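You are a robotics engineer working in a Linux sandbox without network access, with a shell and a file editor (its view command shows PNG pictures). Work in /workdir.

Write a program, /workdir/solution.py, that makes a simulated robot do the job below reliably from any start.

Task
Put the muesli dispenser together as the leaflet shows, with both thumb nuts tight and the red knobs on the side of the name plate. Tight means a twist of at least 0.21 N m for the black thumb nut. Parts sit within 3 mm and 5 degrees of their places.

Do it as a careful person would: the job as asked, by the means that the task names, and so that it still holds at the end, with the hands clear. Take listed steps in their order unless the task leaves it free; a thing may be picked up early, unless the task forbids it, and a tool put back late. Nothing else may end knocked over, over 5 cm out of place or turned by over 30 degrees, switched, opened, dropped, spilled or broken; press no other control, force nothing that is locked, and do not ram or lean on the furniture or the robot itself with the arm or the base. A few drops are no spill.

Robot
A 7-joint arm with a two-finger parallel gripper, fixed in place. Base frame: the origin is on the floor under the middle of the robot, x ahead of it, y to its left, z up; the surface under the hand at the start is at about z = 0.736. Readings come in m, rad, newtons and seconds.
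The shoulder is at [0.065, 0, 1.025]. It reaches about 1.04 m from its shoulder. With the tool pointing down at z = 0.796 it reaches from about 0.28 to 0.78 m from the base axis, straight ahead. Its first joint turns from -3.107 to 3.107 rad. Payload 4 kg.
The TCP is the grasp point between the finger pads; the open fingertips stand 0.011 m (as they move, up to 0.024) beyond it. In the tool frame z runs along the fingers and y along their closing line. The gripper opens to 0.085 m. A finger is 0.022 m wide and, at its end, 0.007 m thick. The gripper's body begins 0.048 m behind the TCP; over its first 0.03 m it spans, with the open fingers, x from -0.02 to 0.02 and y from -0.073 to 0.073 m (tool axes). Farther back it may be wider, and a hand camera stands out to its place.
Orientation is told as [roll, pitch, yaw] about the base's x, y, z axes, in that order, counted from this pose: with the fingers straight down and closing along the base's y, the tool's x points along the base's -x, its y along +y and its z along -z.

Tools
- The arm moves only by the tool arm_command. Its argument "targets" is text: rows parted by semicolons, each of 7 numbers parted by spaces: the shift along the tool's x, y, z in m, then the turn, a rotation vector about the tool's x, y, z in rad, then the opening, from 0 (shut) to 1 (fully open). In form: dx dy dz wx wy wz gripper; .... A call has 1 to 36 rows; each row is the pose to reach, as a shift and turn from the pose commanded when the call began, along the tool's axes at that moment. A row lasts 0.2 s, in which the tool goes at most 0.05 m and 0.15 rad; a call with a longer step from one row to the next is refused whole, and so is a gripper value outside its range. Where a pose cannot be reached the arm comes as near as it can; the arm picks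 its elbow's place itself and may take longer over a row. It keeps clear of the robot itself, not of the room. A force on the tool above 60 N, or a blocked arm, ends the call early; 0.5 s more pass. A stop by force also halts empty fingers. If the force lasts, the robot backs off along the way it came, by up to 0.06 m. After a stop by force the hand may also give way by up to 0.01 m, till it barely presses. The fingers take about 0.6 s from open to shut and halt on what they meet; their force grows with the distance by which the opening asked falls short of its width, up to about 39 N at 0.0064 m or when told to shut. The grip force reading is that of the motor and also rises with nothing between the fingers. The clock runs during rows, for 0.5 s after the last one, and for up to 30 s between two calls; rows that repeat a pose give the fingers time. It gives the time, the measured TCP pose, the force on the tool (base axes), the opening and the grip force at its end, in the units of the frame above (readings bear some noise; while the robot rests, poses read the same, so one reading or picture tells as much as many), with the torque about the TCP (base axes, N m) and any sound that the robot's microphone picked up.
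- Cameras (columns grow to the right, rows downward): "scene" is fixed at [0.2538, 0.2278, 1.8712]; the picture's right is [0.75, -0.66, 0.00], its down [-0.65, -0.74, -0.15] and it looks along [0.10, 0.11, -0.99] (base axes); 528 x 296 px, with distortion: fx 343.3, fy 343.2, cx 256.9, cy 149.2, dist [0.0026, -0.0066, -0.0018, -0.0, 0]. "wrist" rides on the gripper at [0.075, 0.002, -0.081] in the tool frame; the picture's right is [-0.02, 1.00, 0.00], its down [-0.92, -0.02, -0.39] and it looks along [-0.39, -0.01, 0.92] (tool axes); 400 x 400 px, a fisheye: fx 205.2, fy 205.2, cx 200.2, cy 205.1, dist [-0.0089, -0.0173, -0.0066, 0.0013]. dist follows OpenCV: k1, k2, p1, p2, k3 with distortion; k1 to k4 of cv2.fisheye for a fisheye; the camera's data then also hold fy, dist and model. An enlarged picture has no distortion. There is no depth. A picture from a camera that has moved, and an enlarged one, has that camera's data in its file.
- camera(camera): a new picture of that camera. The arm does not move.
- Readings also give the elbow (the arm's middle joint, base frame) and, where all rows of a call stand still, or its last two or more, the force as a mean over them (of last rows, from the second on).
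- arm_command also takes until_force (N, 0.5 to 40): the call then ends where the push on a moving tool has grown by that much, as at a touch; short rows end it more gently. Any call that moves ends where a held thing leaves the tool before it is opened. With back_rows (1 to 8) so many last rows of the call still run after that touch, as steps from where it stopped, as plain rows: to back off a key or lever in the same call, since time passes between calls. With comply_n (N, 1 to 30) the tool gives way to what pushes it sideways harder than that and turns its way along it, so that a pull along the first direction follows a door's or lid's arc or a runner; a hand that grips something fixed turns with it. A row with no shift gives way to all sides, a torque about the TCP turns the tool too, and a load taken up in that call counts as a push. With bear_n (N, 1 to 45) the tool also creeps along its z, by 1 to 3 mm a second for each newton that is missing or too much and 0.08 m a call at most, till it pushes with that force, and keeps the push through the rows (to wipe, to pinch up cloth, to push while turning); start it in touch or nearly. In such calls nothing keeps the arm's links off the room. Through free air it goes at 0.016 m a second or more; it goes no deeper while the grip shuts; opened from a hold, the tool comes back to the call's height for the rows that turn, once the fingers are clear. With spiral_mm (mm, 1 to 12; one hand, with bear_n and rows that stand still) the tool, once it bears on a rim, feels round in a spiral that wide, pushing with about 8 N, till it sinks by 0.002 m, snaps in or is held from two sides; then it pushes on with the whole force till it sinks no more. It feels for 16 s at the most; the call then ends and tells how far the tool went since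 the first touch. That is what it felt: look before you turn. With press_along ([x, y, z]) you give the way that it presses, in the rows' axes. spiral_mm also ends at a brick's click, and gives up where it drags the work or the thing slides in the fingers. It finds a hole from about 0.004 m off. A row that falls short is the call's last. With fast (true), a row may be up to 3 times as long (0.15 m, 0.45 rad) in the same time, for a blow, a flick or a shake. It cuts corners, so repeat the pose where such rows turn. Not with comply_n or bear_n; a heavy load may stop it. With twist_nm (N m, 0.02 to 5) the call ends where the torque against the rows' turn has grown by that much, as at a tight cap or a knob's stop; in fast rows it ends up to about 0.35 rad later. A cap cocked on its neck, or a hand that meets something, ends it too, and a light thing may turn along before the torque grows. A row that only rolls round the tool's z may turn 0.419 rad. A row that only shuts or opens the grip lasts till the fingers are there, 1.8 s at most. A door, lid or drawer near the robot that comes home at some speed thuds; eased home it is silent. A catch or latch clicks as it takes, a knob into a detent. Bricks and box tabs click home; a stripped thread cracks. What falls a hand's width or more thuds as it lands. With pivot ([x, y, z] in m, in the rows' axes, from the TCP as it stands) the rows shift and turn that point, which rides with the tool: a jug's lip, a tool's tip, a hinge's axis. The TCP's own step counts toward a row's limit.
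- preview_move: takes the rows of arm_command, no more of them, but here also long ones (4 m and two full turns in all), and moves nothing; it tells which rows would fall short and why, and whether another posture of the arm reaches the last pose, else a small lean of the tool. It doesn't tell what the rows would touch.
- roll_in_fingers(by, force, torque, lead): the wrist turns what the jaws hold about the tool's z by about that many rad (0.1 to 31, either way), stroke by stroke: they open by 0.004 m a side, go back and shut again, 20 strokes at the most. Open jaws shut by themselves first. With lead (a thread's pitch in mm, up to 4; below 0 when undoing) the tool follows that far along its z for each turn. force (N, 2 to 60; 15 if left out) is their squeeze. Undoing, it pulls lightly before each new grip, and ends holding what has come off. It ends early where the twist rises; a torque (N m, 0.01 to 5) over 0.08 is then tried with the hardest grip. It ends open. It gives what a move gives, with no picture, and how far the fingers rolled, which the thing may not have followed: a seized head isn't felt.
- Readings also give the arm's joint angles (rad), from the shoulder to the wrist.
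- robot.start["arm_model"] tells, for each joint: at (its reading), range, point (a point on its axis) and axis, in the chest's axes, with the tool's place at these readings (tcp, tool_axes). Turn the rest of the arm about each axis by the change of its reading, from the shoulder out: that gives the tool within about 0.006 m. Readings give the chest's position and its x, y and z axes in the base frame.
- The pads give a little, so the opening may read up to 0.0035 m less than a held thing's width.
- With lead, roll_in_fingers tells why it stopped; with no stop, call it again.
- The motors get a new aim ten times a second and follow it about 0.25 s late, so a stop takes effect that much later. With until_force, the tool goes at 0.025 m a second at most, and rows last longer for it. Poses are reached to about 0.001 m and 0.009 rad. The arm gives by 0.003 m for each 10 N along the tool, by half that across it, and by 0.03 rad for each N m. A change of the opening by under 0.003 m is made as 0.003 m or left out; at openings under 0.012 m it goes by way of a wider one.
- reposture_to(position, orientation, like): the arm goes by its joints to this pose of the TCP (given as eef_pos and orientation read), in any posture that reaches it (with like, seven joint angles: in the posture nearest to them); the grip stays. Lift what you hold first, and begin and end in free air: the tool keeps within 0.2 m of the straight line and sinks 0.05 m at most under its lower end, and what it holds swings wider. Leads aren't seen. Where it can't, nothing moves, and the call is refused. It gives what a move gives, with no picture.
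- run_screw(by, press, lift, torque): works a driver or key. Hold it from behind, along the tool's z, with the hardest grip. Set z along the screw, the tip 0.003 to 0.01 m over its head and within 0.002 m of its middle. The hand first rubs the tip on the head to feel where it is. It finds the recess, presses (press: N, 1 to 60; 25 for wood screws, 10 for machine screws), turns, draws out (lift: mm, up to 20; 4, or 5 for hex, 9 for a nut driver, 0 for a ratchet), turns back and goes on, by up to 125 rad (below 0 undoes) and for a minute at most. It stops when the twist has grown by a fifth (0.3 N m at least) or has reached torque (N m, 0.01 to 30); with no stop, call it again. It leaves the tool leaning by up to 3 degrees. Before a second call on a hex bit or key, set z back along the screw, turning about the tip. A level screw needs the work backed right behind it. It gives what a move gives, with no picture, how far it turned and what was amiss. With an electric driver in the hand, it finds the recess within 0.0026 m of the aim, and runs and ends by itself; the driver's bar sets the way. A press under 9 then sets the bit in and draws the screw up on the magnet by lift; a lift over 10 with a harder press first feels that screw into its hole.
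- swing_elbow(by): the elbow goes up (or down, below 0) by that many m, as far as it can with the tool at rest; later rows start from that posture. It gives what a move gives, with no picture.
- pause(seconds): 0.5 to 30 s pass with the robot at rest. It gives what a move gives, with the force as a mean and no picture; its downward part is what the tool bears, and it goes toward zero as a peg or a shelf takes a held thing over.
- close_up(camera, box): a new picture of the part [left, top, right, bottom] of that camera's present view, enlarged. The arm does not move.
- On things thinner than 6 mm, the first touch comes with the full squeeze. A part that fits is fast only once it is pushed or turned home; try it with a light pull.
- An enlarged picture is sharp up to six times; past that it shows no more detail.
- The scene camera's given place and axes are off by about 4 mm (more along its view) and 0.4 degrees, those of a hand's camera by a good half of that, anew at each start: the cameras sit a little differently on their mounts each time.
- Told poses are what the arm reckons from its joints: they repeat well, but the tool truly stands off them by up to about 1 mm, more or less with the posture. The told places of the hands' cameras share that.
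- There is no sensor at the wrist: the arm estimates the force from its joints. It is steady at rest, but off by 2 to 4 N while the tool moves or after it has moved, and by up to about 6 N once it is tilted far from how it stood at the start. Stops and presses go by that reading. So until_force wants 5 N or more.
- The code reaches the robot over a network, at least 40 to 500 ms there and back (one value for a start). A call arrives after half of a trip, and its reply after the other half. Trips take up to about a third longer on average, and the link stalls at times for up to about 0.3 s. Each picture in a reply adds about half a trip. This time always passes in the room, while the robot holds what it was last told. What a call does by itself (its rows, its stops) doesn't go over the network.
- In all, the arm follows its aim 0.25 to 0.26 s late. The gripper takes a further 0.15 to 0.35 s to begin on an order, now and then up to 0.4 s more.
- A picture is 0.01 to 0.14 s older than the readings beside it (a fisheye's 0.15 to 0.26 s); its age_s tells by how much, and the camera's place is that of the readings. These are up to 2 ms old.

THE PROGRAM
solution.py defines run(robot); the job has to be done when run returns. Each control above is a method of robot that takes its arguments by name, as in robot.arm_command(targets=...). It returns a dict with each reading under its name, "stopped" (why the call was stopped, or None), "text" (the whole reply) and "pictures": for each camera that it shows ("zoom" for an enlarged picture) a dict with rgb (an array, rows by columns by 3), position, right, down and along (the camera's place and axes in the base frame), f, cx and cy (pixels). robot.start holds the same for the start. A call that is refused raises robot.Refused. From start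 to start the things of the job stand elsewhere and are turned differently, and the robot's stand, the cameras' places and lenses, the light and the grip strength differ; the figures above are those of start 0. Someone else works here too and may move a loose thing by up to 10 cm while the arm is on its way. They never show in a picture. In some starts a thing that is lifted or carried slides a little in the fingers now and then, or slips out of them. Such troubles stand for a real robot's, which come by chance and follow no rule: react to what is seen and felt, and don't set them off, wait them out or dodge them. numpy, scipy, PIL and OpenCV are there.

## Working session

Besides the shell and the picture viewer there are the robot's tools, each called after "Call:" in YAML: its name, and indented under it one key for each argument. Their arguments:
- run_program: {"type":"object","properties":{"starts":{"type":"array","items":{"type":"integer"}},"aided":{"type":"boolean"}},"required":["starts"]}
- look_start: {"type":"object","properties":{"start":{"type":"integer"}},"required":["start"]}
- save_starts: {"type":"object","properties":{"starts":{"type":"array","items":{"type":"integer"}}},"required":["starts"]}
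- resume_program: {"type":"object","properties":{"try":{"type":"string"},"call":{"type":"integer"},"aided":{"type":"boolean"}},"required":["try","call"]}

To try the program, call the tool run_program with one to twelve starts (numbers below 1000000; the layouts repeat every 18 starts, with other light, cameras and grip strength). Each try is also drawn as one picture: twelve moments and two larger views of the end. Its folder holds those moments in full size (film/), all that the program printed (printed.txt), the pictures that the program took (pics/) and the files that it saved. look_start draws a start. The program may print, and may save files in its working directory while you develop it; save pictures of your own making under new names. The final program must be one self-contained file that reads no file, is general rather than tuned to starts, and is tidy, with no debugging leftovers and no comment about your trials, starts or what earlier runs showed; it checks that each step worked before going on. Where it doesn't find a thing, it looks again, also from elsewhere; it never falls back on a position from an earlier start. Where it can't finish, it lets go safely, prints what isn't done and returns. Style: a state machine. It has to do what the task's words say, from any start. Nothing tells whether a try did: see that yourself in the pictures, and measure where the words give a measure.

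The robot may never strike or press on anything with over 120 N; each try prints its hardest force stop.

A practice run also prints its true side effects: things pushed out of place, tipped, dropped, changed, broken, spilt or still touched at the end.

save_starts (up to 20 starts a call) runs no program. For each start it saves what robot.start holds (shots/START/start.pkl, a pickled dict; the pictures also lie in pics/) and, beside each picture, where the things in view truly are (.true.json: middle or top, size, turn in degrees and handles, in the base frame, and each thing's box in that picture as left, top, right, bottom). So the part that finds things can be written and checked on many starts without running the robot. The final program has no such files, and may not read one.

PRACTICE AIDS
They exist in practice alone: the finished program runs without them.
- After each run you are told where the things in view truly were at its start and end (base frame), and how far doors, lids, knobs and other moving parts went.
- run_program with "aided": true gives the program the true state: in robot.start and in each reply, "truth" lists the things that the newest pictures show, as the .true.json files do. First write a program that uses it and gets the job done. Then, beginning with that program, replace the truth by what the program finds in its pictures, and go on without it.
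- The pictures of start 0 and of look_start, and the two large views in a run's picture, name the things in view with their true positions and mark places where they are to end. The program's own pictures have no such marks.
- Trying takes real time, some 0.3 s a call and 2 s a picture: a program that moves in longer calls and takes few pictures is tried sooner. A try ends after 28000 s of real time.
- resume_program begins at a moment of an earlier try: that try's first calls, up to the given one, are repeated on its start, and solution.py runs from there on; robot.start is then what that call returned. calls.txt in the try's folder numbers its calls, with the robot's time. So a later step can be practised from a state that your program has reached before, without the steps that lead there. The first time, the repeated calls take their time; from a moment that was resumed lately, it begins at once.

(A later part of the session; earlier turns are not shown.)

```bash
cd /workdir && cat src/g_plan.py
```

```text
# ------------------------------------------------------------------ planning

HOVER, APPROACH, OVERVIEW, CRUISE = 0.025, 0.06, 0.15, 0.17
MOST_LEAN, HALF_PAD = 68 * DEG, 0.011
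CLOCKWISE, LEAST_SWING = -1, 1.2


class Grip:
    """The tool's pose in a part's frame, with the width held and the opening before and after.

    Once shut, a grip has no slant.
    """

    def __init__(self, site, lean, slant, side, size):
        scale, lean = size * MM, lean * DEG
        point, approach = np.array(site.point) * scale, np.array(site.approach, float)
        along, closing = turn(site.closing * lean) @ approach, side * site.closing
        self.width = site.width * scale
        self.gape = min(self.width + 2 * site.margin * MM, FULL_OPENING)
        # The square end of the pad is set over the point so that its leading corner just uses the room.
        pad = point - approach * (HALF_PAD * (math.cos(lean) + abs(math.sin(lean))) - site.room * scale)
        pad -= 0.6 * HALF_PAD * (along - approach * math.cos(lean))
        axes = np.column_stack([np.cross(closing, along), closing, along])
        square = frame(pad - along * (fingertip(self.width) - HALF_PAD), axes)
        self.pinch = frame(carry(inverse(square), point))
        self.pose = square @ self.pinch @ frame(rotation=turn(X * slant * DEG)) @ inverse(self.pinch)
        self.shut = Grip(site, lean / DEG, 0, side, size) if slant else self
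        self.cost = site.cost + (site.far_side_cost if side < 0 else 0) + 0.03 * abs(slant)
        self.wall = -approach @ axes if site.width < 4 else None

    def drawn_off(self, tool, distance):
        """The tool taken off the part: along a thin wall, or else as near to straight up as the fingers allow."""
        way = way_up(tool) if self.wall is None else tool[:3, :3] @ self.wall
        return raised(shifted(tool, way * min(distance, APPROACH)), max(distance - APPROACH, 0))


def grips_for(kind, size):
    """The grips in which only the pads meet the part; those on a thin wall are free by their sites."""
    part = Body(kind, SHAPES[kind], frame(), size)
    grips = [Grip(site, *way, size) for site in KINDS[kind].sites for way in itertools.product(site.leans, site.slants, SIDES)]
    return [grip for grip in grips
            if grip.wall is not None or clearance(hand_at(grip.shut.pose, grip.width + 4 * MM), [part]) > 0.5 * MM]


def awkwardness(tools):
    """A cost for a tool that leans, that closes on a slant or that has its camera underneath."""
    camera, slant, lean = tools[..., 2, 0], np.abs(tools[..., 2, 1]), np.arccos(np.clip(-tools[..., 2, 2], -1, 1))
    return np.where(lean < MOST_LEAN, 0.5 * lean + slant + 0.4 * np.maximum(-camera, 0), np.inf)


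def ranked(grips, kind, *poses):
    """The grips that come from above where a part is taken and where it is left, each with its least cost, cheapest first."""
    likes = KINDS[kind].likenesses()
    costs = [grip.cost + sum(awkwardness(pose @ likes @ hold.pose).min() for pose, hold in zip(poses, (grip, grip.shut)))
             for grip in grips]
    return [(costs[k], grips[k]) for k in np.argsort(costs) if costs[k] < math.inf]


def way_up(tool):
    """The steepest direction along the pads."""
    return unit(UP - tool[2, 1] * tool[:3, 1] - 0.01 * tool[:3, 2])


class Room:
    """What stands on the table, and which poses and ways are free for the arm."""

    def __init__(self, table):
        self.table = table
        self.stand = self.leaflet = None
        self.loose = []
        self.known_top = np.zeros((0, 2))

    def note_top(self, bodies):
        """The table reaches at least as far as the things that stand on it."""
        feet = np.vstack([self.known_top] + [body.corners()[:, :2] for body in bodies])
        self.known_top = cv2.convexHull(feet.astype(np.float32))[:, 0]

    def rests(self, part):
        """Whether a part lies on the table in one of its steady ways."""
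        ups = np.array([(rest.pose @ KINDS[part.kind].likenesses())[:, 2, :3] for rest in rest_poses(part)])
        return abs(part.bottom - self.table) < 3 * MM and (ups @ part.pose[2, :3]).max() > math.cos(1 * DEG)

    def bodies(self, but=None):
        return [body for body in (self.stand, self.leaflet, *self.loose) if body is not None and body is not but]

    def free_space(self, tool, opening, obstacles, load=None, limit=0.02):
        """How near the arm, and a load given in the tool's frame, come to the obstacles."""
        least = limit
        for body in [hand_at(tool, opening)] + ([load.at(tool @ load.pose)] if load else []):
            if body.bottom < self.table + 0.5 * MM:
                return 0.0
            least = clearance(body, obstacles, least)
        spheres = arm_spheres(tool)
        return min([least] + [body.distance_to(spheres, least + 0.055) - 0.055 for body in obstacles])

    def admits(self, tool, opening, part=None):
        """Whether the hand can still get to a pose that was planned as free."""
        return strain(tool) < math.inf and self.free_space(tool, opening, self.bodies(but=part), limit=1 * MM) > -1 * MM

    def lets_swing(self, tool, direction, opening, obstacles):
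        """Whether a hand that swings about a stud may go on into this pose."""
        return (strain(tool) < 0.6 and direction * polar_of(tool)[5] < 1.6
                and self.free_space(tool, opening, obstacles, limit=2 * MM) >= 0)

    def stance(self, grip, part, rise, obstacles, bound=math.inf):
        """The cheapest of a part's like poses for this grip, with the way in from above: (cost, pose)."""
        options = []
        threads = part.kind == "nut" and abs(np.abs(self.stand.local(part.position)) - (POST_X, 0, STUD_TOP)).max() < 10
        swings = CLOCKWISE * np.linspace(LEAST_SWING, 0, 4) if threads else ()
        for pose in part.pose @ KINDS[part.kind].likenesses():
            tool = pose @ grip.pose
            if awkwardness(tool) < bound:
                cost = max(strain(tool), strain(raised(tool, rise))) + awkwardness(tool) + 0.03 * abs(polar_of(tool)[5])
                options.append((cost, pose))
        best = (bound, None)
        for cost, pose in sorted(options, key=lambda option: option[0]):
            if cost >= best[0]:
                break
            tool = pose @ grip.pose
            if strain(frame((*grip.drawn_off(tool, rise)[:2, 3], tool[2, 3] + rise), tool[:3, :3])) == math.inf:
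                continue
            space = self.free_space(tool, grip.width, obstacles, limit=0.012)
            for height in np.linspace(0, max(rise + HOVER, APPROACH), 4):
                if space > 1 * MM:
                    space = self.free_space(grip.drawn_off(tool, height), grip.gape, obstacles, limit=space)
            cost += 50 * (0.012 - space)
            if space > 1 * MM and cost < best[0] and all(
                    self.lets_swing(swung(tool, part.position, swing), CLOCKWISE, grip.gape, obstacles) for swing in swings):
                best = (cost, pose)
        return best if best[1] is not None else (math.inf, None)

    def transfer(self, part, goal, rise, grips, bound=math.inf):
        """The best of the grips to take a part to a goal pose: (cost, grip, pose taken, pose left), or None."""
        obstacles, best = self.bodies(but=part), None
        for least, grip in ranked(grips, part.kind, part.pose, goal):
            if least >= bound:
                break
            take, taken = self.stance(grip, part, APPROACH, obstacles, bound - grip.cost)
            if taken is not None:
                leave, left = self.stance(grip.shut, part.at(goal), rise, obstacles, bound - grip.cost - take)
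                if left is not None:
                    bound = grip.cost + take + leave
                    best = (bound, grip, taken, left)
        return best

    def workable(self, part, rise, ranking, obstacles, most):
        """The first few of the ranked grips that the arm can take on a part where it is."""
        fitting = (grip for _, grip in ranking if self.stance(grip, part, rise, obstacles)[1] is not None)
        return list(itertools.islice(fitting, most))

    def spots(self, part):
        """The roomiest places for a part, on the stretch of table where things were seen standing."""
        low, high, least = self.known_top.min(0), self.known_top.max(0), min(part.reach, 0.055)
        rated = []
        for x, y in itertools.product(*[np.arange(a, b, 0.02) for a, b in zip(low, high)]):
            spot, inside = np.array([x, y, self.table]), cv2.pointPolygonTest(self.known_top, (x, y), True)
            if inside > 0.04 and 0.33 < norm((spot - SHOULDER)[:2]) < 0.68:
                column = spot + np.outer((0.005, 0.05, 0.1, 0.15), UP)
                space = min(body.distance_to(column, 0.14) for body in self.bodies(but=part))
                if space > least:
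                    rated.append((min(space, inside + 0.05) - 0.03 * norm(spot - part.position), spot))
        chosen = []
        for _, spot in sorted(rated, key=lambda pair: -pair[0]):
            if all(norm(spot - other) > 0.08 for other in chosen):
                chosen.append(spot)
        return chosen[:5]

    def standings(self, part, rest):
        """For each free spot, the ways round in which a part can lie there in the given pose of rest."""
        yaws = [0.0] if len(yaws_for(rest)) == 1 else np.arange(0, 2 * math.pi, 30 * DEG)
        for spot in self.spots(part):
            poses = [upright(spot, yaw) @ rest.pose for yaw in yaws]
            ways = [part.at(pose) for pose in poses if all(
                clearance(part.at(raised(pose, height)), self.bodies(but=part)) > 8 * MM for height in (0, 0.05, 0.12))]
            if ways:
                yield ways

    def route(self, start, goal, opening, load):
        """Legs of poses that lead up, across and down to the goal, or None."""
        obstacles = self.bodies()
        first, last = polar_of(start), polar_of(goal)

        def leg(a, b):
            count = 2 + int(max(np.abs(b - a) * (35, 50, 50, 12, 12, 8)))
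            return [within_reach(pose_of(polar)) for polar in np.linspace(a, b, count)]

        def space_on(poses, limit):
            for pose in poses:
                limit = self.free_space(pose, opening, obstacles, load, limit) if limit > 0 else limit
            return limit

        def lowest(pose):
            bodies = [hand_at(pose, opening)] + ([load.at(pose @ load.pose)] if load else [])
            return min(body.bottom for body in bodies)

        direct = leg(first, last)
        at_ends, near = space_on([start, goal], 0.025), gap_between(start, goal)[0] < 0.05
        if near or min(map(lowest, direct)) > self.table + CRUISE:
            if space_on(direct, 0.025) > (0.8 * max(at_ends, 0) if near else 0.024):
                return [direct]
        floor = self.table + CRUISE + max(pose[2, 3] - lowest(pose) for pose in direct)
        best = (0.0, None)
        for height in floor + np.arange(0, 0.36, 0.04):
            for drawn_in in (0, 0.1):
                over = [np.array([*end[:2], max(end[2], height), *end[3:]]) for end in (first, last)]
                inner = [end - (0, min(drawn_in, max(end[1] - 0.36, 0)), 0, 0, 0, 0) for end in over]
                corners = [first, over[0], *inner, over[1], last]
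                legs = [leg(a, b) for a, b in zip(corners, corners[1:])]
                space = space_on(legs[1] + legs[2] + legs[3], 0.024) / 3
                if space > best[0]:
                    space = space_on(legs[0][1:] + legs[4][:-1], space)
                if space > best[0] + 0.5 * MM:
                    best = (space, legs)
                if space > 0.007:
                    return legs
        return best[1]
```

```bash
cd /workdir && sed -n 1,420p src/h_job.py
```

```text
# ------------------------------------------------------------------- the job

TABLE_ABOUT = 0.74
IN_HAND = (2 * MM, 0.3 * MM, 1 * MM, 0.7 * DEG, 3 * DEG, 0.3 * DEG, 0)
SAGGING = (2.5 * MM, 0.4 * MM, 1.5 * MM, 2 * DEG, 3 * DEG, 1.5 * DEG, 0)
ON_STUD = (0.7 * MM, 0.7 * MM, 1.5 * MM, 0, 0, 0.1, 0)
STANDING = (1.5 * MM, 1.5 * MM, 0.5 * MM, 0, 0, 0.5 * DEG, 0)
NUDGES = np.vstack([(0, 0), circle(1.3, 6)[[0, 3, 1, 4, 2, 5]], circle(2.3, 12)[1::2]])
TIGHT, MOST_ATTEMPTS = 0.25, 16


class Trouble(Exception):
    """A step did not go as planned. The place, if there is one, wants another look."""

    def __init__(self, message, place=None):
        super().__init__(message)
        self.place = place


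@dataclass
class Errand:
    """One part is taken in a grip, to its seat (turned into a like pose) or to a spot on the table."""
    part: Body
    grip: Grip
    turned: np.ndarray = None
    spot: np.ndarray = None
    misses: int = 0
    height: float = 0.0


class Job:
    """A state machine: each state is a method that gives the next state, or None at the end."""

    def __init__(self, robot):
        self.arm = Arm(robot)
        self.room = Room(TABLE_ABOUT)
        self.steps = leaflet_steps()
        self.built, self.drawn = {"base": np.eye(4)}, {"base": np.eye(4)}
        self.grips = {}
        self.errand = self.load = self.gripped = self.focus = self.anchor = None
        self.surveyed = False
        self.views, self.mirages = [], []
        self.attempts = self.balked = 0

    def run(self):
        state = self.unfold
        while state:
            try:
                state = state()
            except (Trouble, self.arm.robot.Refused, np.linalg.LinAlgError, ValueError) as trouble:
                print(f"{state.__name__}: {trouble}")
                self.focus = getattr(trouble, "place", None)
                self.attempts += 1
                state = None if state == self.finish else self.recover if self.attempts < MOST_ATTEMPTS else self.finish
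        print("Not done: " + ", ".join(step.name for step in self.steps) if self.steps else "The dispenser is put together.")

    # ---- what is known

    @property
    def step(self):
        return self.steps[0]

    @property
    def scale(self):
        return self.room.stand.size * MM

    @property
    def part(self):
        return self.errand.part

    @property
    def grip(self):
        return self.errand.grip

    @property
    def entry(self):
        """The height over its seat at which the part of the present step is still free."""
        return self.step.entry * self.scale + 4 * MM

    @property
    def short(self):
        return self.step.short * self.scale

    @property
    def lead(self):
        """How far a nut sinks for each radian."""
        return THREAD_PITCH * self.scale / (2 * math.pi)

    def held(self):
        return self.load.at(self.arm.pose @ self.load.pose)

    def height(self):
        return self.held().position[2] - self.seat()[2, 3]

    def seat(self, as_drawn=False):
        """Where the part of the present step belongs: on its support as that was built, or as the leaflet draws it."""
        support = (self.drawn if as_drawn else self.built)[self.step.support]
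        return self.room.stand.pose @ support @ frame(np.array(self.step.seat) * self.scale)

    def drift(self, pose):
        """How far a pose lies aside of the drawn seat."""
        return (pose[:3, 3] - self.seat(as_drawn=True)[:3, 3]) * (1, 1, 0)

    def goals(self):
        """The poses in which the part of the present step may be let go."""
        turns = WHEEL_TURNS if self.step.kind == "wheel" else (0,)
        return [self.seat() @ frame(UP * self.short, turn(Y * angle * DEG)) for angle in turns]

    def turned_to(self, pose):
        return frame(rotation=(inverse(self.seat()) @ pose)[:3, :3])

    def aim(self, x=0.0, y=0.0, z=0.0, tilt=(0, 0, 0)):
        """A pose for the load, set off from its seat; after each miss the aim lies a little elsewhere."""
        nudge = NUDGES[self.errand.misses] * self.step.play * MM
        return raised(self.seat() @ frame((*nudge, 0)) @ self.errand.turned @ frame((x, y, 0), turn(tilt)), z)

    def tool_for(self, pose):
        return pose @ inverse(self.load.pose)

    def sits(self, part, distance, angle):
        off, askew = misfit(part.kind, part.pose, self.seat())
        return off < distance and askew < angle

    def on_stud(self, part):
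        offset = part.position - self.seat()[:3, 3]
        return part.kind == "nut" and norm(offset[:2]) < 6 * MM and self.sits(part, self.entry, 15 * DEG)

    def wanted(self):
        """The loose parts that the present step can use, the nearest to its seat first."""
        return sorted((body for body in self.room.loose if body.kind == self.step.kind),
                      key=lambda body: norm(body.position - self.seat()[:3, 3]))

    def missing(self):
        kinds = [step.kind for step in self.steps]
        for body in self.room.loose:
            kinds.remove(body.kind)
        return kinds

    def middle_bearing(self):
        """The scene camera looks at the middle of the work."""
        eye = told_pose(self.arm.lenses["scene"].data)
        return bearing_of(eye[:3, 3] + eye[:3, 2] * (self.room.table - eye[2, 3]) / eye[2, 2])[0]

    # ---- moving

    def expect(self, stopped, goal):
        distance, angle = gap_between(self.arm.pose, goal)
        if stopped or distance > 6 * MM or angle > 3 * DEG:
            raise Trouble(stopped or "the arm fell short")

    def move(self, goal, **options):
        self.expect(self.arm.line(goal, **options), goal)

    def travel(self, goal):
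        arm = self.arm
        legs = self.room.route(arm.pose, goal, arm.opening, self.load)
        if legs is None:
            raise Trouble("there is no free way")
        pace = 0.7 if self.load else 1.0
        rows = [pose for leg in legs if max(gap_between(leg[0], leg[-1])) > 1e-4 for pose in paced(leg, pace)]
        self.expect(arm.follow(rows + [goal] * 2), goal)
        if not self.load and goal[2, 3] > self.room.table + OVERVIEW:
            arm.raise_elbow()

    def touch(self, goal, speed, force=8):
        """Go toward the goal; tells whether something was met on the way."""
        stopped = self.arm.line(goal, speed=speed, rest=0, touching=True, until_force=force)
        if self.load and not self.holds():
            raise Trouble("the part left the fingers")
        return bool(stopped)

    def holds(self):
        return self.arm.opening > 1 * MM and abs(self.arm.opening - self.grip.width) < 5 * MM

    def lookout(self, bearing, radius, height=0.39, lean=15 * DEG, spin=0.0):
        """A free pose to look down from. Far to the left, the robot's own mast is in the elbow's way."""
        room, bearing = self.room, min(bearing, (60 + 80 * radius) * DEG)
        pose = within_reach(pose_of([bearing, radius, room.table + height, 0, -lean, spin]))
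        for _ in range(12):
            if room.free_space(pose, self.arm.opening, room.bodies(), limit=0.04) < 0.03:
                pose = within_reach(raised(pose, 0.02))
        return pose

    def let_go(self, pose):
        """Leave the part in that pose and draw the fingers away."""
        arm = self.arm
        self.part.pose, self.load = pose, None
        self.room.loose.append(self.part)
        arm.grip(self.grip.gape)
        self.move(within_reach(self.grip.drawn_off(arm.pose, 0.05)), speed=0.06)

    # ---- looking

    def views_of(self, body):
        views = [self.arm.look(body.point(sight[:3]), sight[3] * body.size * MM) for sight in KINDS[body.kind].sights]
        return [view for view in views if view]

    def look_down(self, outward):
        spot = (self.arm.pose @ self.arm.eye)[:3, 3] * (1, 1, 0) + UP * self.room.table
        return self.arm.look(spot + unit((spot - SHOULDER) * (1, 1, 0)) * outward, 0.23)

    def charts(self):
        """A chart of all that was looked over, and one of the place in question if there is one."""
        table = self.room.table
        sheets = [Sheet(view, table) for view in self.views]
        near = None if self.focus is None else Chart(sheets, table, self.focus, 0.3)
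        middle = np.mean([sheet.eye for sheet in sheets], 0)
        return Chart(sheets, table, middle, 0.66) if self.surveyed else near, near

    def fit_stand(self, views, others):
        """Find the stand near to where it was last seen well, or else where it was pushed."""
        room = self.room
        stand = room.stand.at(raised(self.anchor, room.table - self.anchor[2, 3]))
        others = room.bodies(but=room.stand) + others
        fit = near = Fit(stand, views, others, stand.pose, STANDING)
        if fit.count > 40:
            if fit.share < 0.6:
                fit = likelier(fit, Fit(stand, views, others, stand.pose, ON_TABLE, 14 * MM))
            if fit.share < 0.3:
                raise Trouble("the base is not where it was", stand.position)
            room.stand = fit.body
            if fit.share > 0.75 and (fit is not near or gap_between(fit.body.pose, stand.pose)[0] > 2 * MM):
                self.anchor = fit.body.pose
        return fit

    def fit_part(self, part, views):
        """Find how a loose part lies; it may also be turned so that it looks nearly the same."""
        others, about = self.room.bodies(but=part), frame(part.centre)
        freedom = ON_TABLE if self.room.rests(part) else LOOSE
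        if self.on_stud(part):
            part, freedom = part.at(upright((*self.seat()[:2, 3], part.position[2]), yaw_of(part.pose))), ON_STUD
        fit = best_seen(Fit(start, views, others, about, freedom) for start in lookalikes(part))
        if fit.share < (0.45 if freedom == ON_STUD else 0.7):
            fit = likelier(fit, Fit(fit.body, views, others, about, LOOSE, 10 * MM))
        return fit

    def fit_load(self, views):
        """Find how the part sits in the fingers."""
        tool, freedom = self.arm.pose, SAGGING if KINDS[self.load.kind].sags else IN_HAND
        held = self.load.at(tool @ self.gripped)
        fit, slid = fit_in_fingers(held, tool @ self.grip.pinch, freedom, views, self.room.bodies())
        if slid:
            self.gripped = inverse(tool) @ fit.body.pose
        if fit.share < 0.3:
            raise Trouble("the part is not seen in the fingers")
        self.load = fit.body.at(inverse(tool) @ fit.body.pose)
        return fit

    def fit_seated(self, part, views):
        """Find how a part lies that should be on its seat."""
        self.fit_stand(views, [])
        seat, others, axis = self.seat(), self.room.bodies(but=part), KINDS[part.kind].axis
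        home = frame(seat[:3, 3], turn(shortest_turn(part.pose[:3, :3] @ axis, seat[:3, :3] @ axis)) @ part.pose[:3, :3])
        freedom = np.array(SEATED) + np.r_[0, 0, 0, axis, 0] * (10 * DEG if KINDS[part.kind].spins else 0)
        fit = likelier(Fit(part.at(home), views, others, home, freedom, 3 * MM),
                       Fit(part, views, others, part.pose, LOOSE, 6 * MM))
        for lift, *tilt in ON_RAILS if part.kind == "pan" else ():
            cocked = home @ frame(UP * lift * MM, turn(np.array([*tilt, 0]) * DEG))
            fit = likelier(fit, Fit(part.at(cocked), views, others, cocked, ON_TABLE, 5 * MM), 0.04)
        part.pose = fit.body.pose
        return fit

    def measure(self):
        """Look at the load and the stand; gives the load's height over its seat."""
        views = self.views_of(self.held())
        self.fit_load(views)
        self.fit_stand(views, [self.held()])
        return self.height()

    def sightings(self, kind, chart, near):
        """Fits for the parts of a kind, with their merits, in batches: the likelier ways of lying first."""
        stand, bodies = self.room.stand, self.room.bodies()
        body = Body(kind, SHAPES[kind], frame(), stand.size)
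        rests = rest_poses(body)
        for poses in (rests[:1], rests[1:]):
            yield best_fits([place for pose in poses for place in chart.places(pose, 6, bodies)], self.views, bodies)
        if kind == self.step.kind:
            places = [(0.6, body.at(raised(self.seat(), height))) for height in (0, self.entry - 4 * MM)]
            yield best_fits(places, self.views, bodies, LOOSE)
        if near and (kind == self.step.kind or self.surveyed):
            for poses, heights in ((rests, np.arange(1, 25, 2) * LAYER), (tilted_poses(body), (0, 3 * LAYER))):
                places = [place for pose in poses for place in near.places(pose, 3, [stand], 3, heights=heights)]
                over = [place for place in places if (np.abs(stand.local(place[1].centre)[:2]) < PLATE_HALF).all()]
                for some in (over, [place for place in places if place not in over]):
                    yield best_fits(some, self.views, bodies, LOOSE)

    def find(self, kind, charts):
        """Note the missing parts of a kind. A doubtful sighting counts only once the whole table was looked over."""
        room, count, rated, found = self.room, self.missing().count(kind), [], []
        built = [Body(kind, SHAPES[kind], room.stand.pose @ pose, room.stand.size)
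                 for name, pose in self.built.items() if name.endswith(kind)]
        spacing = {kind: max(0.7 * np.ptp(SHAPES[kind].corners, axis=0).min() * self.scale, 0.02)}
        # A part that has not been handled yet is unlikely to have toppled.
        oddness = 0.08 if kind == self.step.kind else 0.24
        for batch, sightings in enumerate(self.sightings(kind, *charts) if count else ()):
            for merit, fit in sightings:
                fit.share -= 0.15 * sum(fit.body.is_like(mirage) for mirage in self.mirages)
                if fit.share > SURE or self.surveyed:
                    rated.append((merit + fit.share - oddness * min(batch, 3), fit))
            found = []
            for _, fit in sorted(rated, key=lambda pair: -pair[0]):
                others = room.loose + [other.body for other in found]
                apart = all(norm(fit.body.centre - other.centre) > spacing.get(other.kind, 0.02) for other in others + built)
                if len(found) < count and apart and clearance(fit.body, [room.stand] + others) > -3 * MM:
                    found.append(fit)
            if sum(fit.share > SURE for fit in found) == count:
                break
        room.loose += [fit.body for fit in found]
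        room.note_top(fit.body for fit in found if fit.share > SURE and lean_of(fit.body.pose) < 1 * DEG)
        return found

    def doubt(self, part, why):
        """Forget a part, so that it is looked for anew."""
        self.room.loose.remove(part)
        self.mirages.append(part)
        return Trouble(why, part.centre)

    # ---- choosing an errand

    def direct_errand(self, parts):
        for goal in self.goals():
            best, bound = None, math.inf
            for part in parts:
                plan = self.room.transfer(part, goal, self.entry, self.grips[part.kind], bound)
                if plan:
                    bound, grip, part.pose, left = plan
                    best = Errand(part, grip, self.turned_to(left))
            if best:
                return best
        return None

    def errand_aside(self, part, rest, next_grips=()):
        """An errand to a pose of rest on a free spot, where one of the next grips can be taken."""
        room, obstacles = self.room, self.room.bodies(but=part)
        takers = room.workable(part, APPROACH, ranked(self.grips[part.kind], part.kind, part.pose, rest.pose), obstacles, 8)
        for ways in room.standings(part, rest) if takers else ():
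            best, bound = None, math.inf
            for there in ways:
                later = min([grip.cost + room.stance(grip, there, APPROACH, obstacles)[0] for grip in next_grips], default=0)
                plan = later < bound and room.transfer(part, there.pose, APPROACH, takers, bound - later)
                if plan:
                    bound, best = plan[0] + later, plan
            if best:
                part.pose = best[2]
                return Errand(part, best[1], spot=best[3])
        return None

    def errand_to_regrip(self, part):
        """An errand that stands a part where it can be taken in a grip that suits its seat."""
        for goal in self.goals():
            ranking = ranked(self.grips[part.kind], part.kind, goal)
            grips = self.room.workable(part.at(goal), self.entry, ranking, self.room.bodies(but=part), 6)
            if grips:
                return self.errand_aside(part, resting(part), grips)
        return None

    def errand_for_room(self, part):
        """An errand that takes a loose neighbour out of the hand's way."""
        room, obstacles = self.room, self.room.bodies(but=part)
        grips = ranked(self.grips[part.kind], part.kind, part.pose)
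        if not room.workable(part, APPROACH, grips, obstacles, 1):
            for neighbour in sorted(room.loose, key=lambda body: norm(body.centre - part.centre))[1:5]:
                obstacles.remove(neighbour)
                if room.workable(part, APPROACH, grips, obstacles, 1):
                    return self.errand_aside(neighbour, resting(neighbour))
        return None

    def errands(self, parts):
        """What can be done for the present step, the surest first."""
        toppled = [part for part in parts if min(map(lean_of, part.pose @ KINDS[part.kind].likenesses())) > 1]
        yield self.direct_errand([part for part in parts if part not in toppled])
        yield from map(self.errand_to_regrip, parts)
        for part in toppled:
            yield self.errand_aside(part, resting(part))
            yield self.direct_errand([part])
            for rest in rest_poses(part)[1:]:
                grips = [grip for _, grip in ranked(self.grips[part.kind], part.kind, rest.pose, frame())[:8]]
                yield grips and self.errand_aside(part, rest, grips)
        yield from map(self.errand_for_room, parts)
        yield from (self.errand_aside(part, rest) for part in parts for rest in rest_poses(part))

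    def spot_for_load(self):
        """A pose in which the held part can be put down: on a free spot, or else where it was."""
        for ways in self.room.standings(self.part, resting(self.part)):
            stances = [self.room.stance(self.grip.shut, there, APPROACH, self.room.bodies()) for there in ways]
            pose = min(stances, key=lambda stance: stance[0])[1]
            if pose is not None:
                return pose
        return self.part.pose

    # ---- states: finding things

    def straighten(self, bearing):
        """Go up into free air, and there to the posture with the elbow on top."""
        arm = self.arm
        height = 0.42 + (arm.pose[2, 3] - self.held().bottom if self.load else 0)
        above = within_reach(raised(arm.pose, max(self.room.table + height - arm.pose[2, 3], 0)))
        if arm.line(above, speed=0.15):
            arm.reposture(above)
        if not any(arm.reposture(self.lookout(bearing + aside, 0.45, height)) for aside in (0, 0.5, -0.5)):
            arm.raise_elbow()

    def unfold(self):
        arm = self.arm
        if arm.joints[1] < 0 or abs(arm.joints[2]) > 0.6:
            self.straighten(self.middle_bearing())
        arm.line(within_reach(raised(arm.pose, max(self.room.table + 0.39 - arm.pose[2, 3], 0))), speed=0.2)
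        return self.survey

    def survey(self):
        self.views, self.surveyed = self.views[:3] if self.focus is not None else [], True
        middle = self.middle_bearing() + (0, 7, -7)[self.attempts % 3] * DEG
        for radius, lean, bearings, outwards in ((0.6, 15, (55, 33, 11, -11, -33, -55), (0.04, 0.26)),
                                                 (0.35, 0, (-51, -17, 17, 51), (-0.02,))):
            for bearing in bearings:
                self.travel(self.lookout(middle + bearing * DEG, radius, lean=lean * DEG))
                self.views += filter(None, map(self.look_down, outwards))
        return self.review if self.grips else self.find_base
```

```bash
cd /workdir && sed -n 420,760p src/h_job.py
```

```text
        return self.review if self.grips else self.find_base

    def find_base(self):
        room, chart = self.room, self.charts()[0]
        self.arm.lenses["wrist"].ground = np.median([np.median(view.image[::8, ::8], (0, 1)) for view in self.views], 0)
        places = [place for size in (0.92, 0.96, 1.0) for place in chart.places(Body("base", SHAPES["base"], frame(), size), 2)]
        room.stand = best_body(places, self.views, [], (*ON_TABLE[:2], 0.01, 0, 0, 0.1, 0.04))
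        if not room.stand:
            raise Trouble("the base is not in sight")
        return self.find_leaflet

    def find_leaflet(self):
        """The leaflet stands behind the work and faces the robot."""
        room, bearing, table = self.room, self.middle_bearing(), self.room.stand.position[2]
        chart = Chart([Sheet(view, table) for view in self.views], table, SHOULDER + turn(UP * bearing) @ X * 0.85, 0.4)
        facing = bearing - math.pi / 2 + np.arange(-45, 45, 1.2) * DEG
        places = [place for size in np.arange(0.83, 1.04, 0.025) for place in
                  chart.places(Body("leaflet", SHAPES["leaflet"], frame(), size), 1, yaws=facing)]
        room.leaflet = best_body(places, self.views, [room.stand], (*ON_TABLE[:6], 0.02))
        if not room.leaflet and self.attempts < 2:
            raise Trouble("the leaflet is not in sight")
        return self.calibrate

    def calibrate(self):
        room, views = self.room, []
        bearing, radius = bearing_of(room.stand.position)
        for spin, height, lean, inward in ((2.4, 0.27, 0, 0), (1.3, 0.22, 0.3, 0.1), (0, 0.36, 0.1, 0),
                                           (-1.3, 0.22, 0, 0.03), (-2.4, 0.26, 0.4, 0.1)):
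            self.travel(self.lookout(bearing, min(radius - inward, 0.58), height, lean, spin))
            views += self.views_of(room.stand)
        calibrate(self.arm.lenses["wrist"], [room.stand], views + nearest_views(self.views, room.stand, 4), [])
        if min(share_seen(room.stand, [view], []) for view in views) < 0.45:
            self.arm.lenses["wrist"].error = np.eye(4)
            raise Trouble("the base is not where it was")
        room.table, self.anchor = room.stand.position[2], room.stand.pose
        if room.leaflet:
            leaflet = room.leaflet.at(raised(room.leaflet.pose, room.table - room.leaflet.position[2]))
            room.leaflet = best_body([(1, leaflet)], self.views, [room.stand], (*ON_TABLE[:6], 0.02)) or leaflet
        room.note_top(room.bodies())
        self.grips = {kind: grips_for(kind, room.stand.size) for kind in KINDS}
        return self.find_parts

    def look_about(self):
        self.views, self.surveyed = [], False
        bearing, radius = bearing_of(self.focus)
        for aside, inward in ((-0.11, 0.12), (0, 0), (0.11, 0.12)):
            self.travel(self.lookout(bearing + aside / radius, np.clip(radius - inward, 0.33, 0.62)))
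            self.views += filter(None, [self.arm.look(self.focus * (1, 1, 0) + UP * self.room.table, 0.23)])
        return self.review

    def review(self):
        """Forget the parts that are no longer where they were, and follow the stand if it was moved."""
        room = self.room
        for body in [room.stand] + room.loose:
            others = room.bodies(but=body)
            fit = Fit(body, nearest_views(self.views, body, 3), others, body.pose, SEATED, 3 * MM, 2 * MM)
            if fit.count > 30 and fit.share < 0.45:
                if body is room.stand:
                    room.stand = best_body(self.charts()[0].places(resting(body), 3), self.views, others, ON_TABLE) or body
                    self.anchor = room.stand.pose
                else:
                    room.loose.remove(body)
        return self.find_parts

    def find_parts(self):
        charts = self.charts()
        for kind in ("deck", "pan", "grate", "hopper", "lid", "chute", "wheel", "nut"):
            self.find(kind, charts)
        if self.missing() and not self.surveyed:
            return self.survey
        if self.step.kind in self.missing() or self.missing() and not self.attempts:
            raise Trouble("not in sight: " + ", ".join(self.missing()), self.seat()[:3, 3] if self.attempts % 2 else None)
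        self.focus = None
        return self.choose

    # ---- states: taking a part

    def choose(self):
        self.errand, self.views = None, []
        if not self.steps:
            return self.finish
        if self.arm.twisted:
            self.straighten(bearing_of(self.arm.pose[:3, 3])[0])
        if self.focus is not None:
            return self.look_about
        if self.step.kind in self.missing():
            return self.survey
        if self.step.kind != "nut" and self.sits(self.wanted()[0], 6 * MM, 8 * DEG):
            return self.inspect
        return self.plan

    def plan(self):
        self.attempts += 1
        if self.attempts > MOST_ATTEMPTS:
            return self.finish
        parts = self.wanted()
        strays = [part for part in parts if not self.room.rests(part)]
        # Each time the hand has twice been kept from the part, the next best errand is tried.
        errands = itertools.islice(filter(None, self.errands(strays[:1] or parts)), 1 + self.balked // 2)
        self.errand = [None, *errands][-1]
        if not self.errand:
            raise self.doubt((strays or parts)[0], f"there is no way to take the {self.step.name}")
        return self.approach

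    def approach(self):
        room, part, views = self.room, self.part, []
        for height in (OVERVIEW, APPROACH):
            self.travel(within_reach(self.grip.drawn_off(part.pose @ self.grip.pose, height)))
            if height == OVERVIEW:
                self.arm.grip(self.grip.gape)
            fresh = self.views_of(part)
            views += fresh
            found = self.fit_part(part, views).body
            if share_seen(found, fresh, room.bodies(but=part)) < 0.45:
                raise self.doubt(part, f"the {part.kind} is not where it was")
            turned, part.pose = gap_between(found.pose, part.pose)[1], found.pose
            if self.on_stud(part):
                part.pose = upright(part.position, yaw_of(part.pose))
            if turned > 40 * DEG or not room.admits(part.pose @ self.grip.pose, self.grip.gape, part):
                return self.plan
        return self.grasp

    def grasp(self):
        arm, tool = self.arm, self.part.pose @ self.grip.pose
        self.touch(tool, 0.025, force=10)
        if gap_between(arm.pose, tool)[0] > 4 * MM:
            raise Trouble("something is in the fingers' way")
        arm.grip(0)
        if not self.holds():
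            raise Trouble("the fingers missed")
        self.room.loose.remove(self.part)
        self.gripped = frame((inverse(arm.pose) @ tool)[:3, 3] * (1, 0, 1)) @ inverse(self.grip.shut.pose)
        self.load, self.balked = self.part.at(self.gripped), 0
        return self.tighten if self.on_stud(self.part) else self.lift

    def lift(self):
        above = raised(self.arm.pose, APPROACH)
        if self.room.rests(self.part):
            self.move(above, speed=0.08)
        elif self.touch(above, 0.025, force=15):
            raise Trouble("the part is caught")
        self.fit_load(self.views_of(self.held()))
        return self.bring if self.errand.spot is None else self.set_down

    def set_down(self):
        spot = self.errand.spot
        self.travel(within_reach(self.tool_for(raised(spot, 0.03))))
        self.fit_load(self.views_of(self.held()))
        if not self.touch(self.tool_for(raised(spot, 4 * MM)), 0.025):
            self.touch(self.tool_for(raised(spot, -1 * MM)), 0.006)
        self.let_go(spot)
        return self.choose

    # ---- states: fitting a part

    def bring(self):
        self.travel(within_reach(self.tool_for(self.aim(z=self.entry + HOVER))))
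        return self.align

    def align(self):
        arm = self.arm
        for attempt in range(6):
            low = self.measure() < self.entry + 4 * MM
            miss = np.linalg.norm((self.held().corners() - self.load.at(self.aim()).corners())[:, :2], axis=1).max()
            if not self.room.admits(self.tool_for(self.aim(z=self.short + 1 * MM)), self.grip.width):
                raise Trouble("the part has slid too far in the fingers")
            if low and miss < (0.4 * self.step.play + 0.25 * attempt) * MM:
                break
            # The arm makes no very short moves, so each correction goes by way of a pose higher up.
            above, goal = (self.tool_for(self.aim(z=self.entry + more)) for more in (8 * MM, 0))
            self.expect(arm.follow(paced([arm.pose, above], 0.2) + paced([above, goal], 0.15) + [goal]), goal)
        return self.start_thread if self.step.kind == "nut" else self.insert

    def insert(self):
        for x, y, z, *tilt in CORNER_FIRST if self.step.kind == "pan" else ((0, 0, self.step.short + 3, 0, 0),):
            met = self.touch(self.tool_for(self.aim(x * MM, y * MM, z * self.scale, np.array([*tilt, 0]) * DEG)), 0.015)
        if not met or self.height() < self.short + 5 * MM:
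            # The play is used to make up for the drift of the parts below.
            back = -np.clip(self.drift(self.seat()), -0.8 * MM, 0.8 * MM)
            self.touch(self.tool_for(shifted(self.aim(z=self.short - 0.7 * MM), back)), 0.006)
        # A part that sticks again and again deep in its guide is let go; the check after that decides.
        leeway = max(self.short + 1 * MM, 2.7 * MM, min(self.errand.misses, 3) * self.entry / 14)
        return self.release if self.measure() < leeway else self.retry

    def retry(self):
        self.move(raised(self.arm.pose, max(self.entry - self.height(), 4 * MM)), speed=0.04)
        if self.errand.misses + 1 == len(NUDGES):
            raise Trouble("the part does not go home")
        self.errand.misses += 1
        return self.align

    def stroke(self, direction):
        """Swing the hand about the stud as far as it is free to go; clockwise, it sinks with the thread.

        Gives the angle, and how much of it passed till the twist rose to that of a tight nut (infinite if it never did).
        """
        arm, errand, aims = self.arm, self.errand, []
        lead, watch = (self.lead, {"twist_nm": TIGHT}) if direction == CLOCKWISE else (0, {})
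        for angle in np.arange(0, 3.3, 0.1):
            aim = self.aim(z=max(errand.height - lead * angle, 0), tilt=UP * direction * angle)
            if aims and not self.room.lets_swing(self.tool_for(aim), direction, self.grip.gape, self.room.bodies()):
                break
            aims.append(aim)
        tools = [self.tool_for(aim) for aim in aims]
        stopped = arm.follow(paced([arm.pose] + tools, 1.0), touching=True, **watch)
        reached = math.inf
        if stopped and ("twist" in stopped or "torque" in stopped):
            reached = np.argmin([gap_between(arm.pose, tool)[1] for tool in tools])
            stopped = arm.follow(paced([arm.pose] + tools[reached + 1:-1] + tools[-1:], 1.0), touching=True)
        self.expect(stopped, tools[-1])
        errand.turned, errand.height = self.turned_to(aims[-1]), aims[-1][2, 3] - self.seat()[2, 3]
        return 0.1 * (len(aims) - 1), 0.1 * reached

    def start_thread(self):
        """Press the nut on the stud, turn it, and try with a light pull whether the thread has taken."""
        errand, turned = self.errand, self.errand.turned
        self.touch(self.tool_for(self.aim(z=self.entry - 8 * MM)), 0.005, force=6)
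        errand.height = self.height()
        self.stroke(CLOCKWISE)
        self.move(self.tool_for(self.aim(z=errand.height + 1 * MM)), speed=0.005, touching=True)
        self.touch(self.tool_for(self.aim(z=errand.height + 6 * MM)), 0.004, force=6)
        if self.height() > errand.height + 3.5 * MM:
            errand.turned = turned
            return self.retry
        self.move(self.tool_for(self.aim(z=errand.height + 0.5 * MM)), speed=0.005, touching=True)
        self.let_go(raised(self.seat() @ errand.turned, errand.height))
        return self.plan

    def tighten(self):
        """Run the nut down its whole thread, and on till it resists in three strokes in a row, in the last two at once.

        The twist reading is noisy, so one resisted stroke tells little.
        """
        arm, errand, turned, easy = self.arm, self.errand, 0.0, []
        errand.turned, errand.height = self.turned_to(self.part.pose), max(self.height(), 0)
        self.load = self.load.at(inverse(arm.pose) @ self.aim(z=errand.height))
        for _ in range(100):
            angle, free = self.stroke(CLOCKWISE)
            turned, easy = turned + angle, easy + [free]
            if turned > THREAD_TURN and easy[-3] < math.inf and max(easy[-2:]) < 0.55 or turned > 1.7 * THREAD_TURN:
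                break
            arm.grip(self.grip.gape)
            self.stroke(-CLOCKWISE)
            arm.grip(0)
            if not self.holds():
                raise Trouble("the nut left its stud")
        if min(easy[-4:]) == math.inf:
            print(f"The fingers slip on the {self.step.name} before the twist reads {TIGHT} N m.")
        self.let_go(self.aim())
        return self.check

    def release(self):
        self.let_go(self.held().pose)
        return self.check

    def seen_home(self):
        part = self.wanted()[0]
        self.views += self.views_of(part)
        fit = self.fit_seated(part, self.views)
        if fit.share < 0.3:
            raise Trouble(f"the {self.step.name} is not seen in its place", part.centre)
        centred = norm(self.drift(part.pose)) < (2.3 + 0.2 * self.attempts) * MM
        down = part.kind != "nut" or part.position[2] < self.seat()[2, 3] + 1.5 * MM
        return centred and down and self.sits(part, 2.6 * MM, 4 * DEG)

    def check(self):
        """A glossy part shows too little from one side."""
        return self.accept if self.seen_home() and not self.part.shape.glossy else self.inspect

    def inspect(self):
        """Look at the seat from a little way off."""
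        part = self.wanted()[0]
        bearing, radius = bearing_of(part.centre)
        top = part.corners()[:, 2].max() - self.room.table
        self.travel(self.lookout(bearing, radius - 0.15, top + 0.06, 25 * DEG))
        return self.accept if self.seen_home() else self.plan

    def accept(self):
        room, part = self.room, self.wanted()[0]
        local, drawn = inverse(room.stand.pose) @ np.array([part.pose, self.seat(as_drawn=True)])
        self.built[self.step.name] = upright((*local[:2, 3], drawn[2, 3]), wrap(yaw_of(local), math.pi))
        self.drawn[self.step.name] = drawn
        room.loose.remove(part)
        room.stand = room.stand.joined(part)
        self.steps.pop(0)
        self.attempts, self.balked, self.mirages = 0, 0, []
        return self.choose

    # ---- states: when something went wrong, and the end

    def recover(self):
        arm = self.arm
        if self.errand:
            self.grip.cost += 0.1
            self.balked += self.part in self.room.loose and not self.on_stud(self.part)
        if self.load and self.holds() and self.errand.spot is None:
            self.errand.spot = self.spot_for_load()
            if not self.touch(within_reach(raised(arm.pose, APPROACH)), 0.025, force=12):
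                if arm.twisted:
                    self.straighten(bearing_of(arm.pose[:3, 3])[0])
                return self.set_down
        if self.errand and self.focus is None:
            self.focus = (self.held() if self.load else self.part).centre
        self.empty_hand()
        self.errand = None
        if arm.twisted:
            self.straighten(bearing_of(arm.pose[:3, 3])[0])
        return self.survey if self.focus is None else self.look_about

    def empty_hand(self):
        """Lower what is held till it rests, open the fingers and draw them up."""
        arm = self.arm
        if self.load and self.holds():
            arm.line(raised(arm.pose, self.room.table - self.held().bottom), speed=0.025, until_force=8)
        self.load = None
        if arm.asked == 0:
            arm.grip(max(self.grip.gape, arm.opening + 0.012))
        clear = self.grip.drawn_off(arm.pose, APPROACH) if self.errand else raised(arm.pose, 0.02)
        arm.line(within_reach(clear), speed=0.025, until_force=15)

    def finish(self):
        self.empty_hand()
        self.travel(self.lookout(self.middle_bearing() + 0.9, 0.46, 0.45))


def run(robot):
    Job(robot).run()
```

```bash
cd /workdir && cat src/c_parts2.py; cat dev/upto.py; cat dev/offs.py; cat dev/sub.py
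```

```text
# ------------------------------------------------- how the parts are handled

X, Y = np.array([1.0, 0, 0]), np.array([0, 1.0, 0])


@dataclass
class Site:
    """A place on a part for the fingers, in mm. They may go on past the point by the room.

    Fingers that come on a slant (degrees) tip the part as they shut.
    """
    point: tuple
    closing: np.ndarray
    width: float
    room: float
    leans: tuple
    cost: float = 0.0
    approach: tuple = (0, 0, -1)
    far_side_cost: float = 0.0
    margin: float = 9
    slants: tuple = (0,)


@dataclass
class Kind:
    """How a part is held and looked at, and the turns (degrees) after which it may also be left.

    It looks the same after each of `copies` turns about the axis; one that spins fits at any such turn.
    After the turns (degrees) and shifts (mm) that are called lookalikes it looks nearly the same.
    At least the share `plain` of its faces looks even. One that sags may tilt across the pads.
    The dark faces of one that glares may show as bright as what is behind them.
    """
    copies: int
    sights: tuple
    sites: tuple = ()
    rests: tuple = ()
    most_tilt: float = 180
    spins: bool = False
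    axis: tuple = (0, 0, 1)
    lookalikes: tuple = ()
    plain: float = 0.0
    sags: bool = False
    glares: bool = False

    def likenesses(self):
        turns = np.outer(np.arange(self.copies) * 2 * math.pi / self.copies, self.axis)
        return np.array([frame(rotation=turn(vector)) for vector in turns])


def leans(most, step=10):
    return tuple(range(-most, most + 1, step))


def all_round(point, closing, width, room, angles, cost, **more):
    """Sites for taking a part from the side or from below."""
    return [Site(point, closing, width, room, (0,), cost, turn(closing * angle * DEG) @ -UP, **more) for angle in angles]


ROLLED = tuple((0, angle, 0) for angle in (60, -60, 90, 30, -30))
KINDS = {
    "base": Kind(1, ((0, 0, 30, 150),)),
    "leaflet": Kind(1, ()),
    "pan": Kind(2, ((0, 0, 0, 130), (90, 0, 0, 75), (-90, 0, 0, 75)), (
        Site((0, 53.6, 12), Y, 2.6, 6.2, leans(40)),
        Site((108.5, 0, 12), X, 2.6, 6.2, leans(40), 1.0)), most_tilt=65, plain=0.45),
    "grate": Kind(2, ((0, 0, 0, 130), (85, 0, 5, 70), (-85, 0, 5, 70)), (
        Site((TAB_X, 0, 24), X, 3, 10, leans(50, 5), margin=6),),
        most_tilt=65, lookalikes=tuple((0, 0, 0, x, 0, 0) for x in (-14, -9, -5, 5, 9, 14)), sags=True),
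    "deck": Kind(2, ((0, 0, 0, 120), (POST_X - 5, 0, -10, 40), (5 - POST_X, 0, -10, 40)), (
        Site((0, 0, 6), X, 68.4, 4.3, leans(20)),
        Site((0, 0, 6), Y, 75.6, 4.3, leans(30), 0.6)), most_tilt=65, plain=0.35),
    "nut": Kind(12, ((0, 0, 0, 80), (0, 0, 4, 30)), (
        Site((0, 0, 10.5), X, NUT_FLATS, 8, leans(45, 5), margin=7),
        Site((0, 0, 10.5), X, NUT_FLATS, 8, leans(55, 11), 0.4, margin=3.5),
        Site((0, 0, 10.5), turn(UP * 15 * DEG) @ X, NUT_FLATS + 0.6, 8, leans(55, 11), 0.7, margin=3.5),
        Site((0, 0, 10.5), X, NUT_FLATS, 3.3, leans(45, 15), 0.2, UP),
        Site((0, 0, NUT_TOP / 2), UP, NUT_TOP, 8, leans(45, 15), 1.0, Y),
        *all_round((0, 0, 10.5), X, NUT_FLATS, 7, (-90, 90), 0.2)), ((90, 0, 0), (180, 0, 0)), spins=True,
        lookalikes=((0, 0, 10), (0, 0, -10), (180, 0, 0)), plain=0.45, glares=True),
    "chute": Kind(2, ((0, 0, 20, 110), (0, 0, 50, 60)), (
        Site((0, 0, 78), X, 58, 12, leans(60)),
        Site((0, 0, 78), Y, 58, 12, leans(60), 0.4),
        *all_round((0, 0, 55), X, 58, 3, range(75, 300, 15), 0.2),
        *all_round((0, 0, 48), Y, 58, 3, range(75, 300, 15), 0.4),
        *(site for z in (42, 76) for axis in (X, Y) for site in all_round((0, 0, z), axis, 58, 0, range(40, 330, 14), 0.9)),
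        *all_round((0, 0, 55), X, 58, 0, (90, 270), 2.5, margin=14, slants=(-24, -12, 12, 24)),
        *all_round((0, 0, 45), Y, 58, 0, (90, 270), 2.5, margin=14, slants=(-24, -12, 12, 24)),
        Site((27, 0, 80), X, 3.9, 10, leans(45, 15), 1.2, margin=5)), ((90, 0, 0), (0, 90, 0), (180, 0, 0)),
        lookalikes=((0, 0, 90),), plain=0.3),
    "wheel": Kind(2, ((0, 0, 0, 110), (0, -10, 0, 60)), (
        Site((0, -55.5, 3), X, 8, 12, leans(50), far_side_cost=0.4),
        *all_round((0, 0, 0), Y, 44, -5.5, range(-90, 90, 15), 1.0),
        *(Site((0, 0, 0), roll @ X, (41, 37)[k % 2], (8, 14)[k % 2], leans(45, 15), 1.5, roll @ -UP)
          for k, roll in enumerate(turn(Y * angle * DEG) for angle in range(0, 180, 30)))), ROLLED,
        most_tilt=95, spins=True, axis=(0, 1, 0), lookalikes=ROLLED, plain=0.1),
    "hopper": Kind(24, ((0, 0, 0, 130), (0, 0, 105, 75), (0, 0, 5, 50)), (
        Site((0, 48.5, 123), Y, 3, 13, leans(30)),
        Site((0, 48.5, 128), Y, 3, 10, leans(50, 5), 0.3),
        *all_round((0, 0, 11), Y, 62, 9, (-135, -120, -105, -90, 90, 105, 120, 135), 1.0)),
        ((90, 0, 0), (62.4, 0, 0), (180, 0, 0)), spins=True, plain=0.7, sags=True),
    "lid": Kind(24, ((0, 0, -40, 130), (0, 0, 5, 62)), (
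        Site((0, 0, 27), Y, 23.8, 9.5, leans(50, 5)),
        Site((0, 38, 6), UP, 12.5, 8, leans(20), 1.5, -Y, margin=6, slants=(0, -25, 25))),
        ((149, 0, 0), (180, 0, 0), (28, 0, 0)), spins=True, plain=0.75),
}


def misfit(kind, pose, target):
    """Distance and angle between two poses of a part, leaving out turns that make no difference."""
    kind = KINDS[kind]
    if kind.spins:
        return gap_between(pose, target)[0], norm(shortest_turn(pose[:3, :3] @ kind.axis, target[:3, :3] @ kind.axis))
    return min((gap_between(like, target) for like in pose @ kind.likenesses()), key=lambda gap: gap[1])


@dataclass
class Step:
    """A part goes to the seat (mm) on a support. It enters that far above, with that much play.

    Where the fingers have no room at the seat, they let go that much short of it.
    """
    name: str
    kind: str
    support: str
    seat: tuple
    entry: float
    play: float
    short: float = 0.0


# The pan goes in corner first and slides up to the rails there: shifts in mm, tilts in degrees.
CORNER_FIRST = ((3, 3, 19, 3.1, -1.6), (3, 3, 10.2, 3.1, -1.6), (-1, -1, 10.2, 3.1, -1.6), (-1, -1, 4.5, 0, 0))
# The ways in which the pan can stay up on the rails: lift in mm, tilts in degrees.
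ON_RAILS = ((3.4, 3.8, 0), (3.4, -3.8, 0), (3.4, 0, 1.9), (3.4, 0, -1.9), (7, 0, 0))
# A wheel may go into its slots turned about its axle, where that helps the arm to reach.
WHEEL_TURNS = (0, 4, -4, 15, -15, 30, -30)
THREAD_PITCH, THREAD_TURN = 1.25, 40.0


def leaflet_steps():
    pair = (("left", -1), ("right", 1))
    steps = [Step("pan", "pan", "base", (0, 0, PAN_SEAT), 14, 2, 3.5),
             Step("grate", "grate", "pan", (0, 0, PAN_FLOOR), PAN_TOP - PAN_FLOOR, 2),
             Step("deck", "deck", "base", (0, 0, COLLAR_TOP), STUD_TOP - COLLAR_TOP, 1)]
    steps += [Step(f"{side} nut", "nut", "base", (x * POST_X, 0, COLLAR_TOP + DECK_TOP),
                   STUD_TOP - COLLAR_TOP - DECK_TOP, 1) for side, x in pair]
    steps += [Step(f"{side} chute", "chute", "deck", (x * WINDOW_X, 0, DECK_TOP - CHUTE_SHOULDER),
                   CHUTE_SHOULDER, 1.5) for side, x in pair]
    steps += [Step(f"{side} wheel", "wheel", f"{side} chute", (0, 0, CHUTE_AXLE),
                   CHUTE_TOP - CHUTE_AXLE + WHEEL_AXLE, 1.5) for side, _ in pair]
    steps += [Step(f"{side} hopper", "hopper", f"{side} chute", (0, 0, CHUTE_TOP - HOPPER_FLANGE),
                   HOPPER_FLANGE, 1.4) for side, _ in pair]
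    steps += [Step(f"{side} lid", "lid", f"{side} hopper", (0, 0, HOPPER_TOP - LID_BRIM),
                   LID_BRIM, 2) for side, _ in pair]
    return steps
MOST_TROUBLES = 2
_choose = Job.choose
def _ch(s):
    if s.steps and s.step.name == 'deck': raise _Stop()
    return _choose(s)
_ch.__name__ = 'choose'
Job.choose = _ch
from lib import *
import re
S={}
for d in sorted(sum([glob.glob('/workdir/runs/%s_*/rec.pkl'%a) for a in sys.argv[1:]],[])):
    D=pickle.load(open(d,'rb')); T=D['truth']; name=d.split('/')[-2]; log=open(d[:-7]+'log.txt').read()
    if 'ACCEPT grate' not in log: continue
    b,p,g=[T[k][-1][1] for k in ('base','pan','grate')]
    R=turn(UP*b['yaw']*DEG); po=(np.array(p['centre'])-b['centre'])@R*1e3; go=(np.array(g['centre'])-b['centre'])@R*1e3
    bu=D['rec'][-1]['built']
    if 'grate' not in bu: 
        a=np.array(re.search(r'ACCEPT grate \[(.*?)\]',log).group(1).split(),float); bg=bu['pan'][:2,3]*1e3+bu['pan'][:2,:2]@a[:2]
    else: bg=bu['grate'][:2,3]*1e3
    S[name]=np.r_[po[:2],go[:2],bu['pan'][:2,3]*1e3,bg]
    if max(norm(go[:2]),norm((go-po)[:2]))>1.9: print(name,S[name].round(1))
A=np.array(list(S.values())); print(len(A),'sd',A.std(0).round(2),'rel',(A[:,2:4]-A[:,:2]).std(0).round(2),'belief err',(A[:,4:]-A[:,:4]).std(0).round(2))
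def sub(p,a,b):
    p='/workdir/'+p; s=open(p).read(); assert s.count(a)==1,(p,s.count(a),a); open(p,'w').write(s.replace(a,b,1))
def between(p,a,b,new):
    p='/workdir/'+p; s=open(p).read(); i=s.index(a); j=s.index(b,i+1) if b else len(s); open(p,'w').write(s[:i]+new+s[j:])
```

```bash
cd /workdir/dev && python3 offs.py 020 021 022 024 025 027 2>&1 | tail -20; grep -n "PAN_\|TAB_X" ../src/c_parts.py | head -20; sed -n '/def make_base/,/def make_deck/p' ../src/c_parts.py | head -70
```

```text
020_start170 [0.7 0.7 0.7 2.1 0.4 0.9 0.7 1.8]
020_start173 [ 0.   0.   2.2 -2.3  0.8 -0.7  2.5 -1.3]
024_start212 [ 1.4  0.   0.6  2.1  0.3 -0.3  0.5  0.9]
025_start223 [ 0.2 -1.   0.8  1.2  0.4 -1.   0.2  1. ]
027_start235 [-0.9  0.5 -1.7  1.  -0.3  1.2 -1.4  0.5]
49 sd [0.65 0.58 0.69 0.79 0.49 0.49 0.6  0.59] rel [0.72 0.93] belief err [0.66 0.51 0.38 0.47]
6:PAN_SEAT, PAN_FLOOR, PAN_TOP = 14.0, 3.8, 18.0
7:TAB_X, TAB_TOP = 88.0, 32.0
37:    for z, k in itertools.product((1.5, PAN_TOP - 1.5), (4, 12)):
43:    shape.solid(np.vstack([level(oblong(108, 53, 4), z) for z in (0, PAN_FLOOR)]), DARK)
55:        shape.block((side * (TAB_X - 1.5), side * (TAB_X + 1.5)), (-16, 16), (11, TAB_TOP - 0.6), rounding=0.7)
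```

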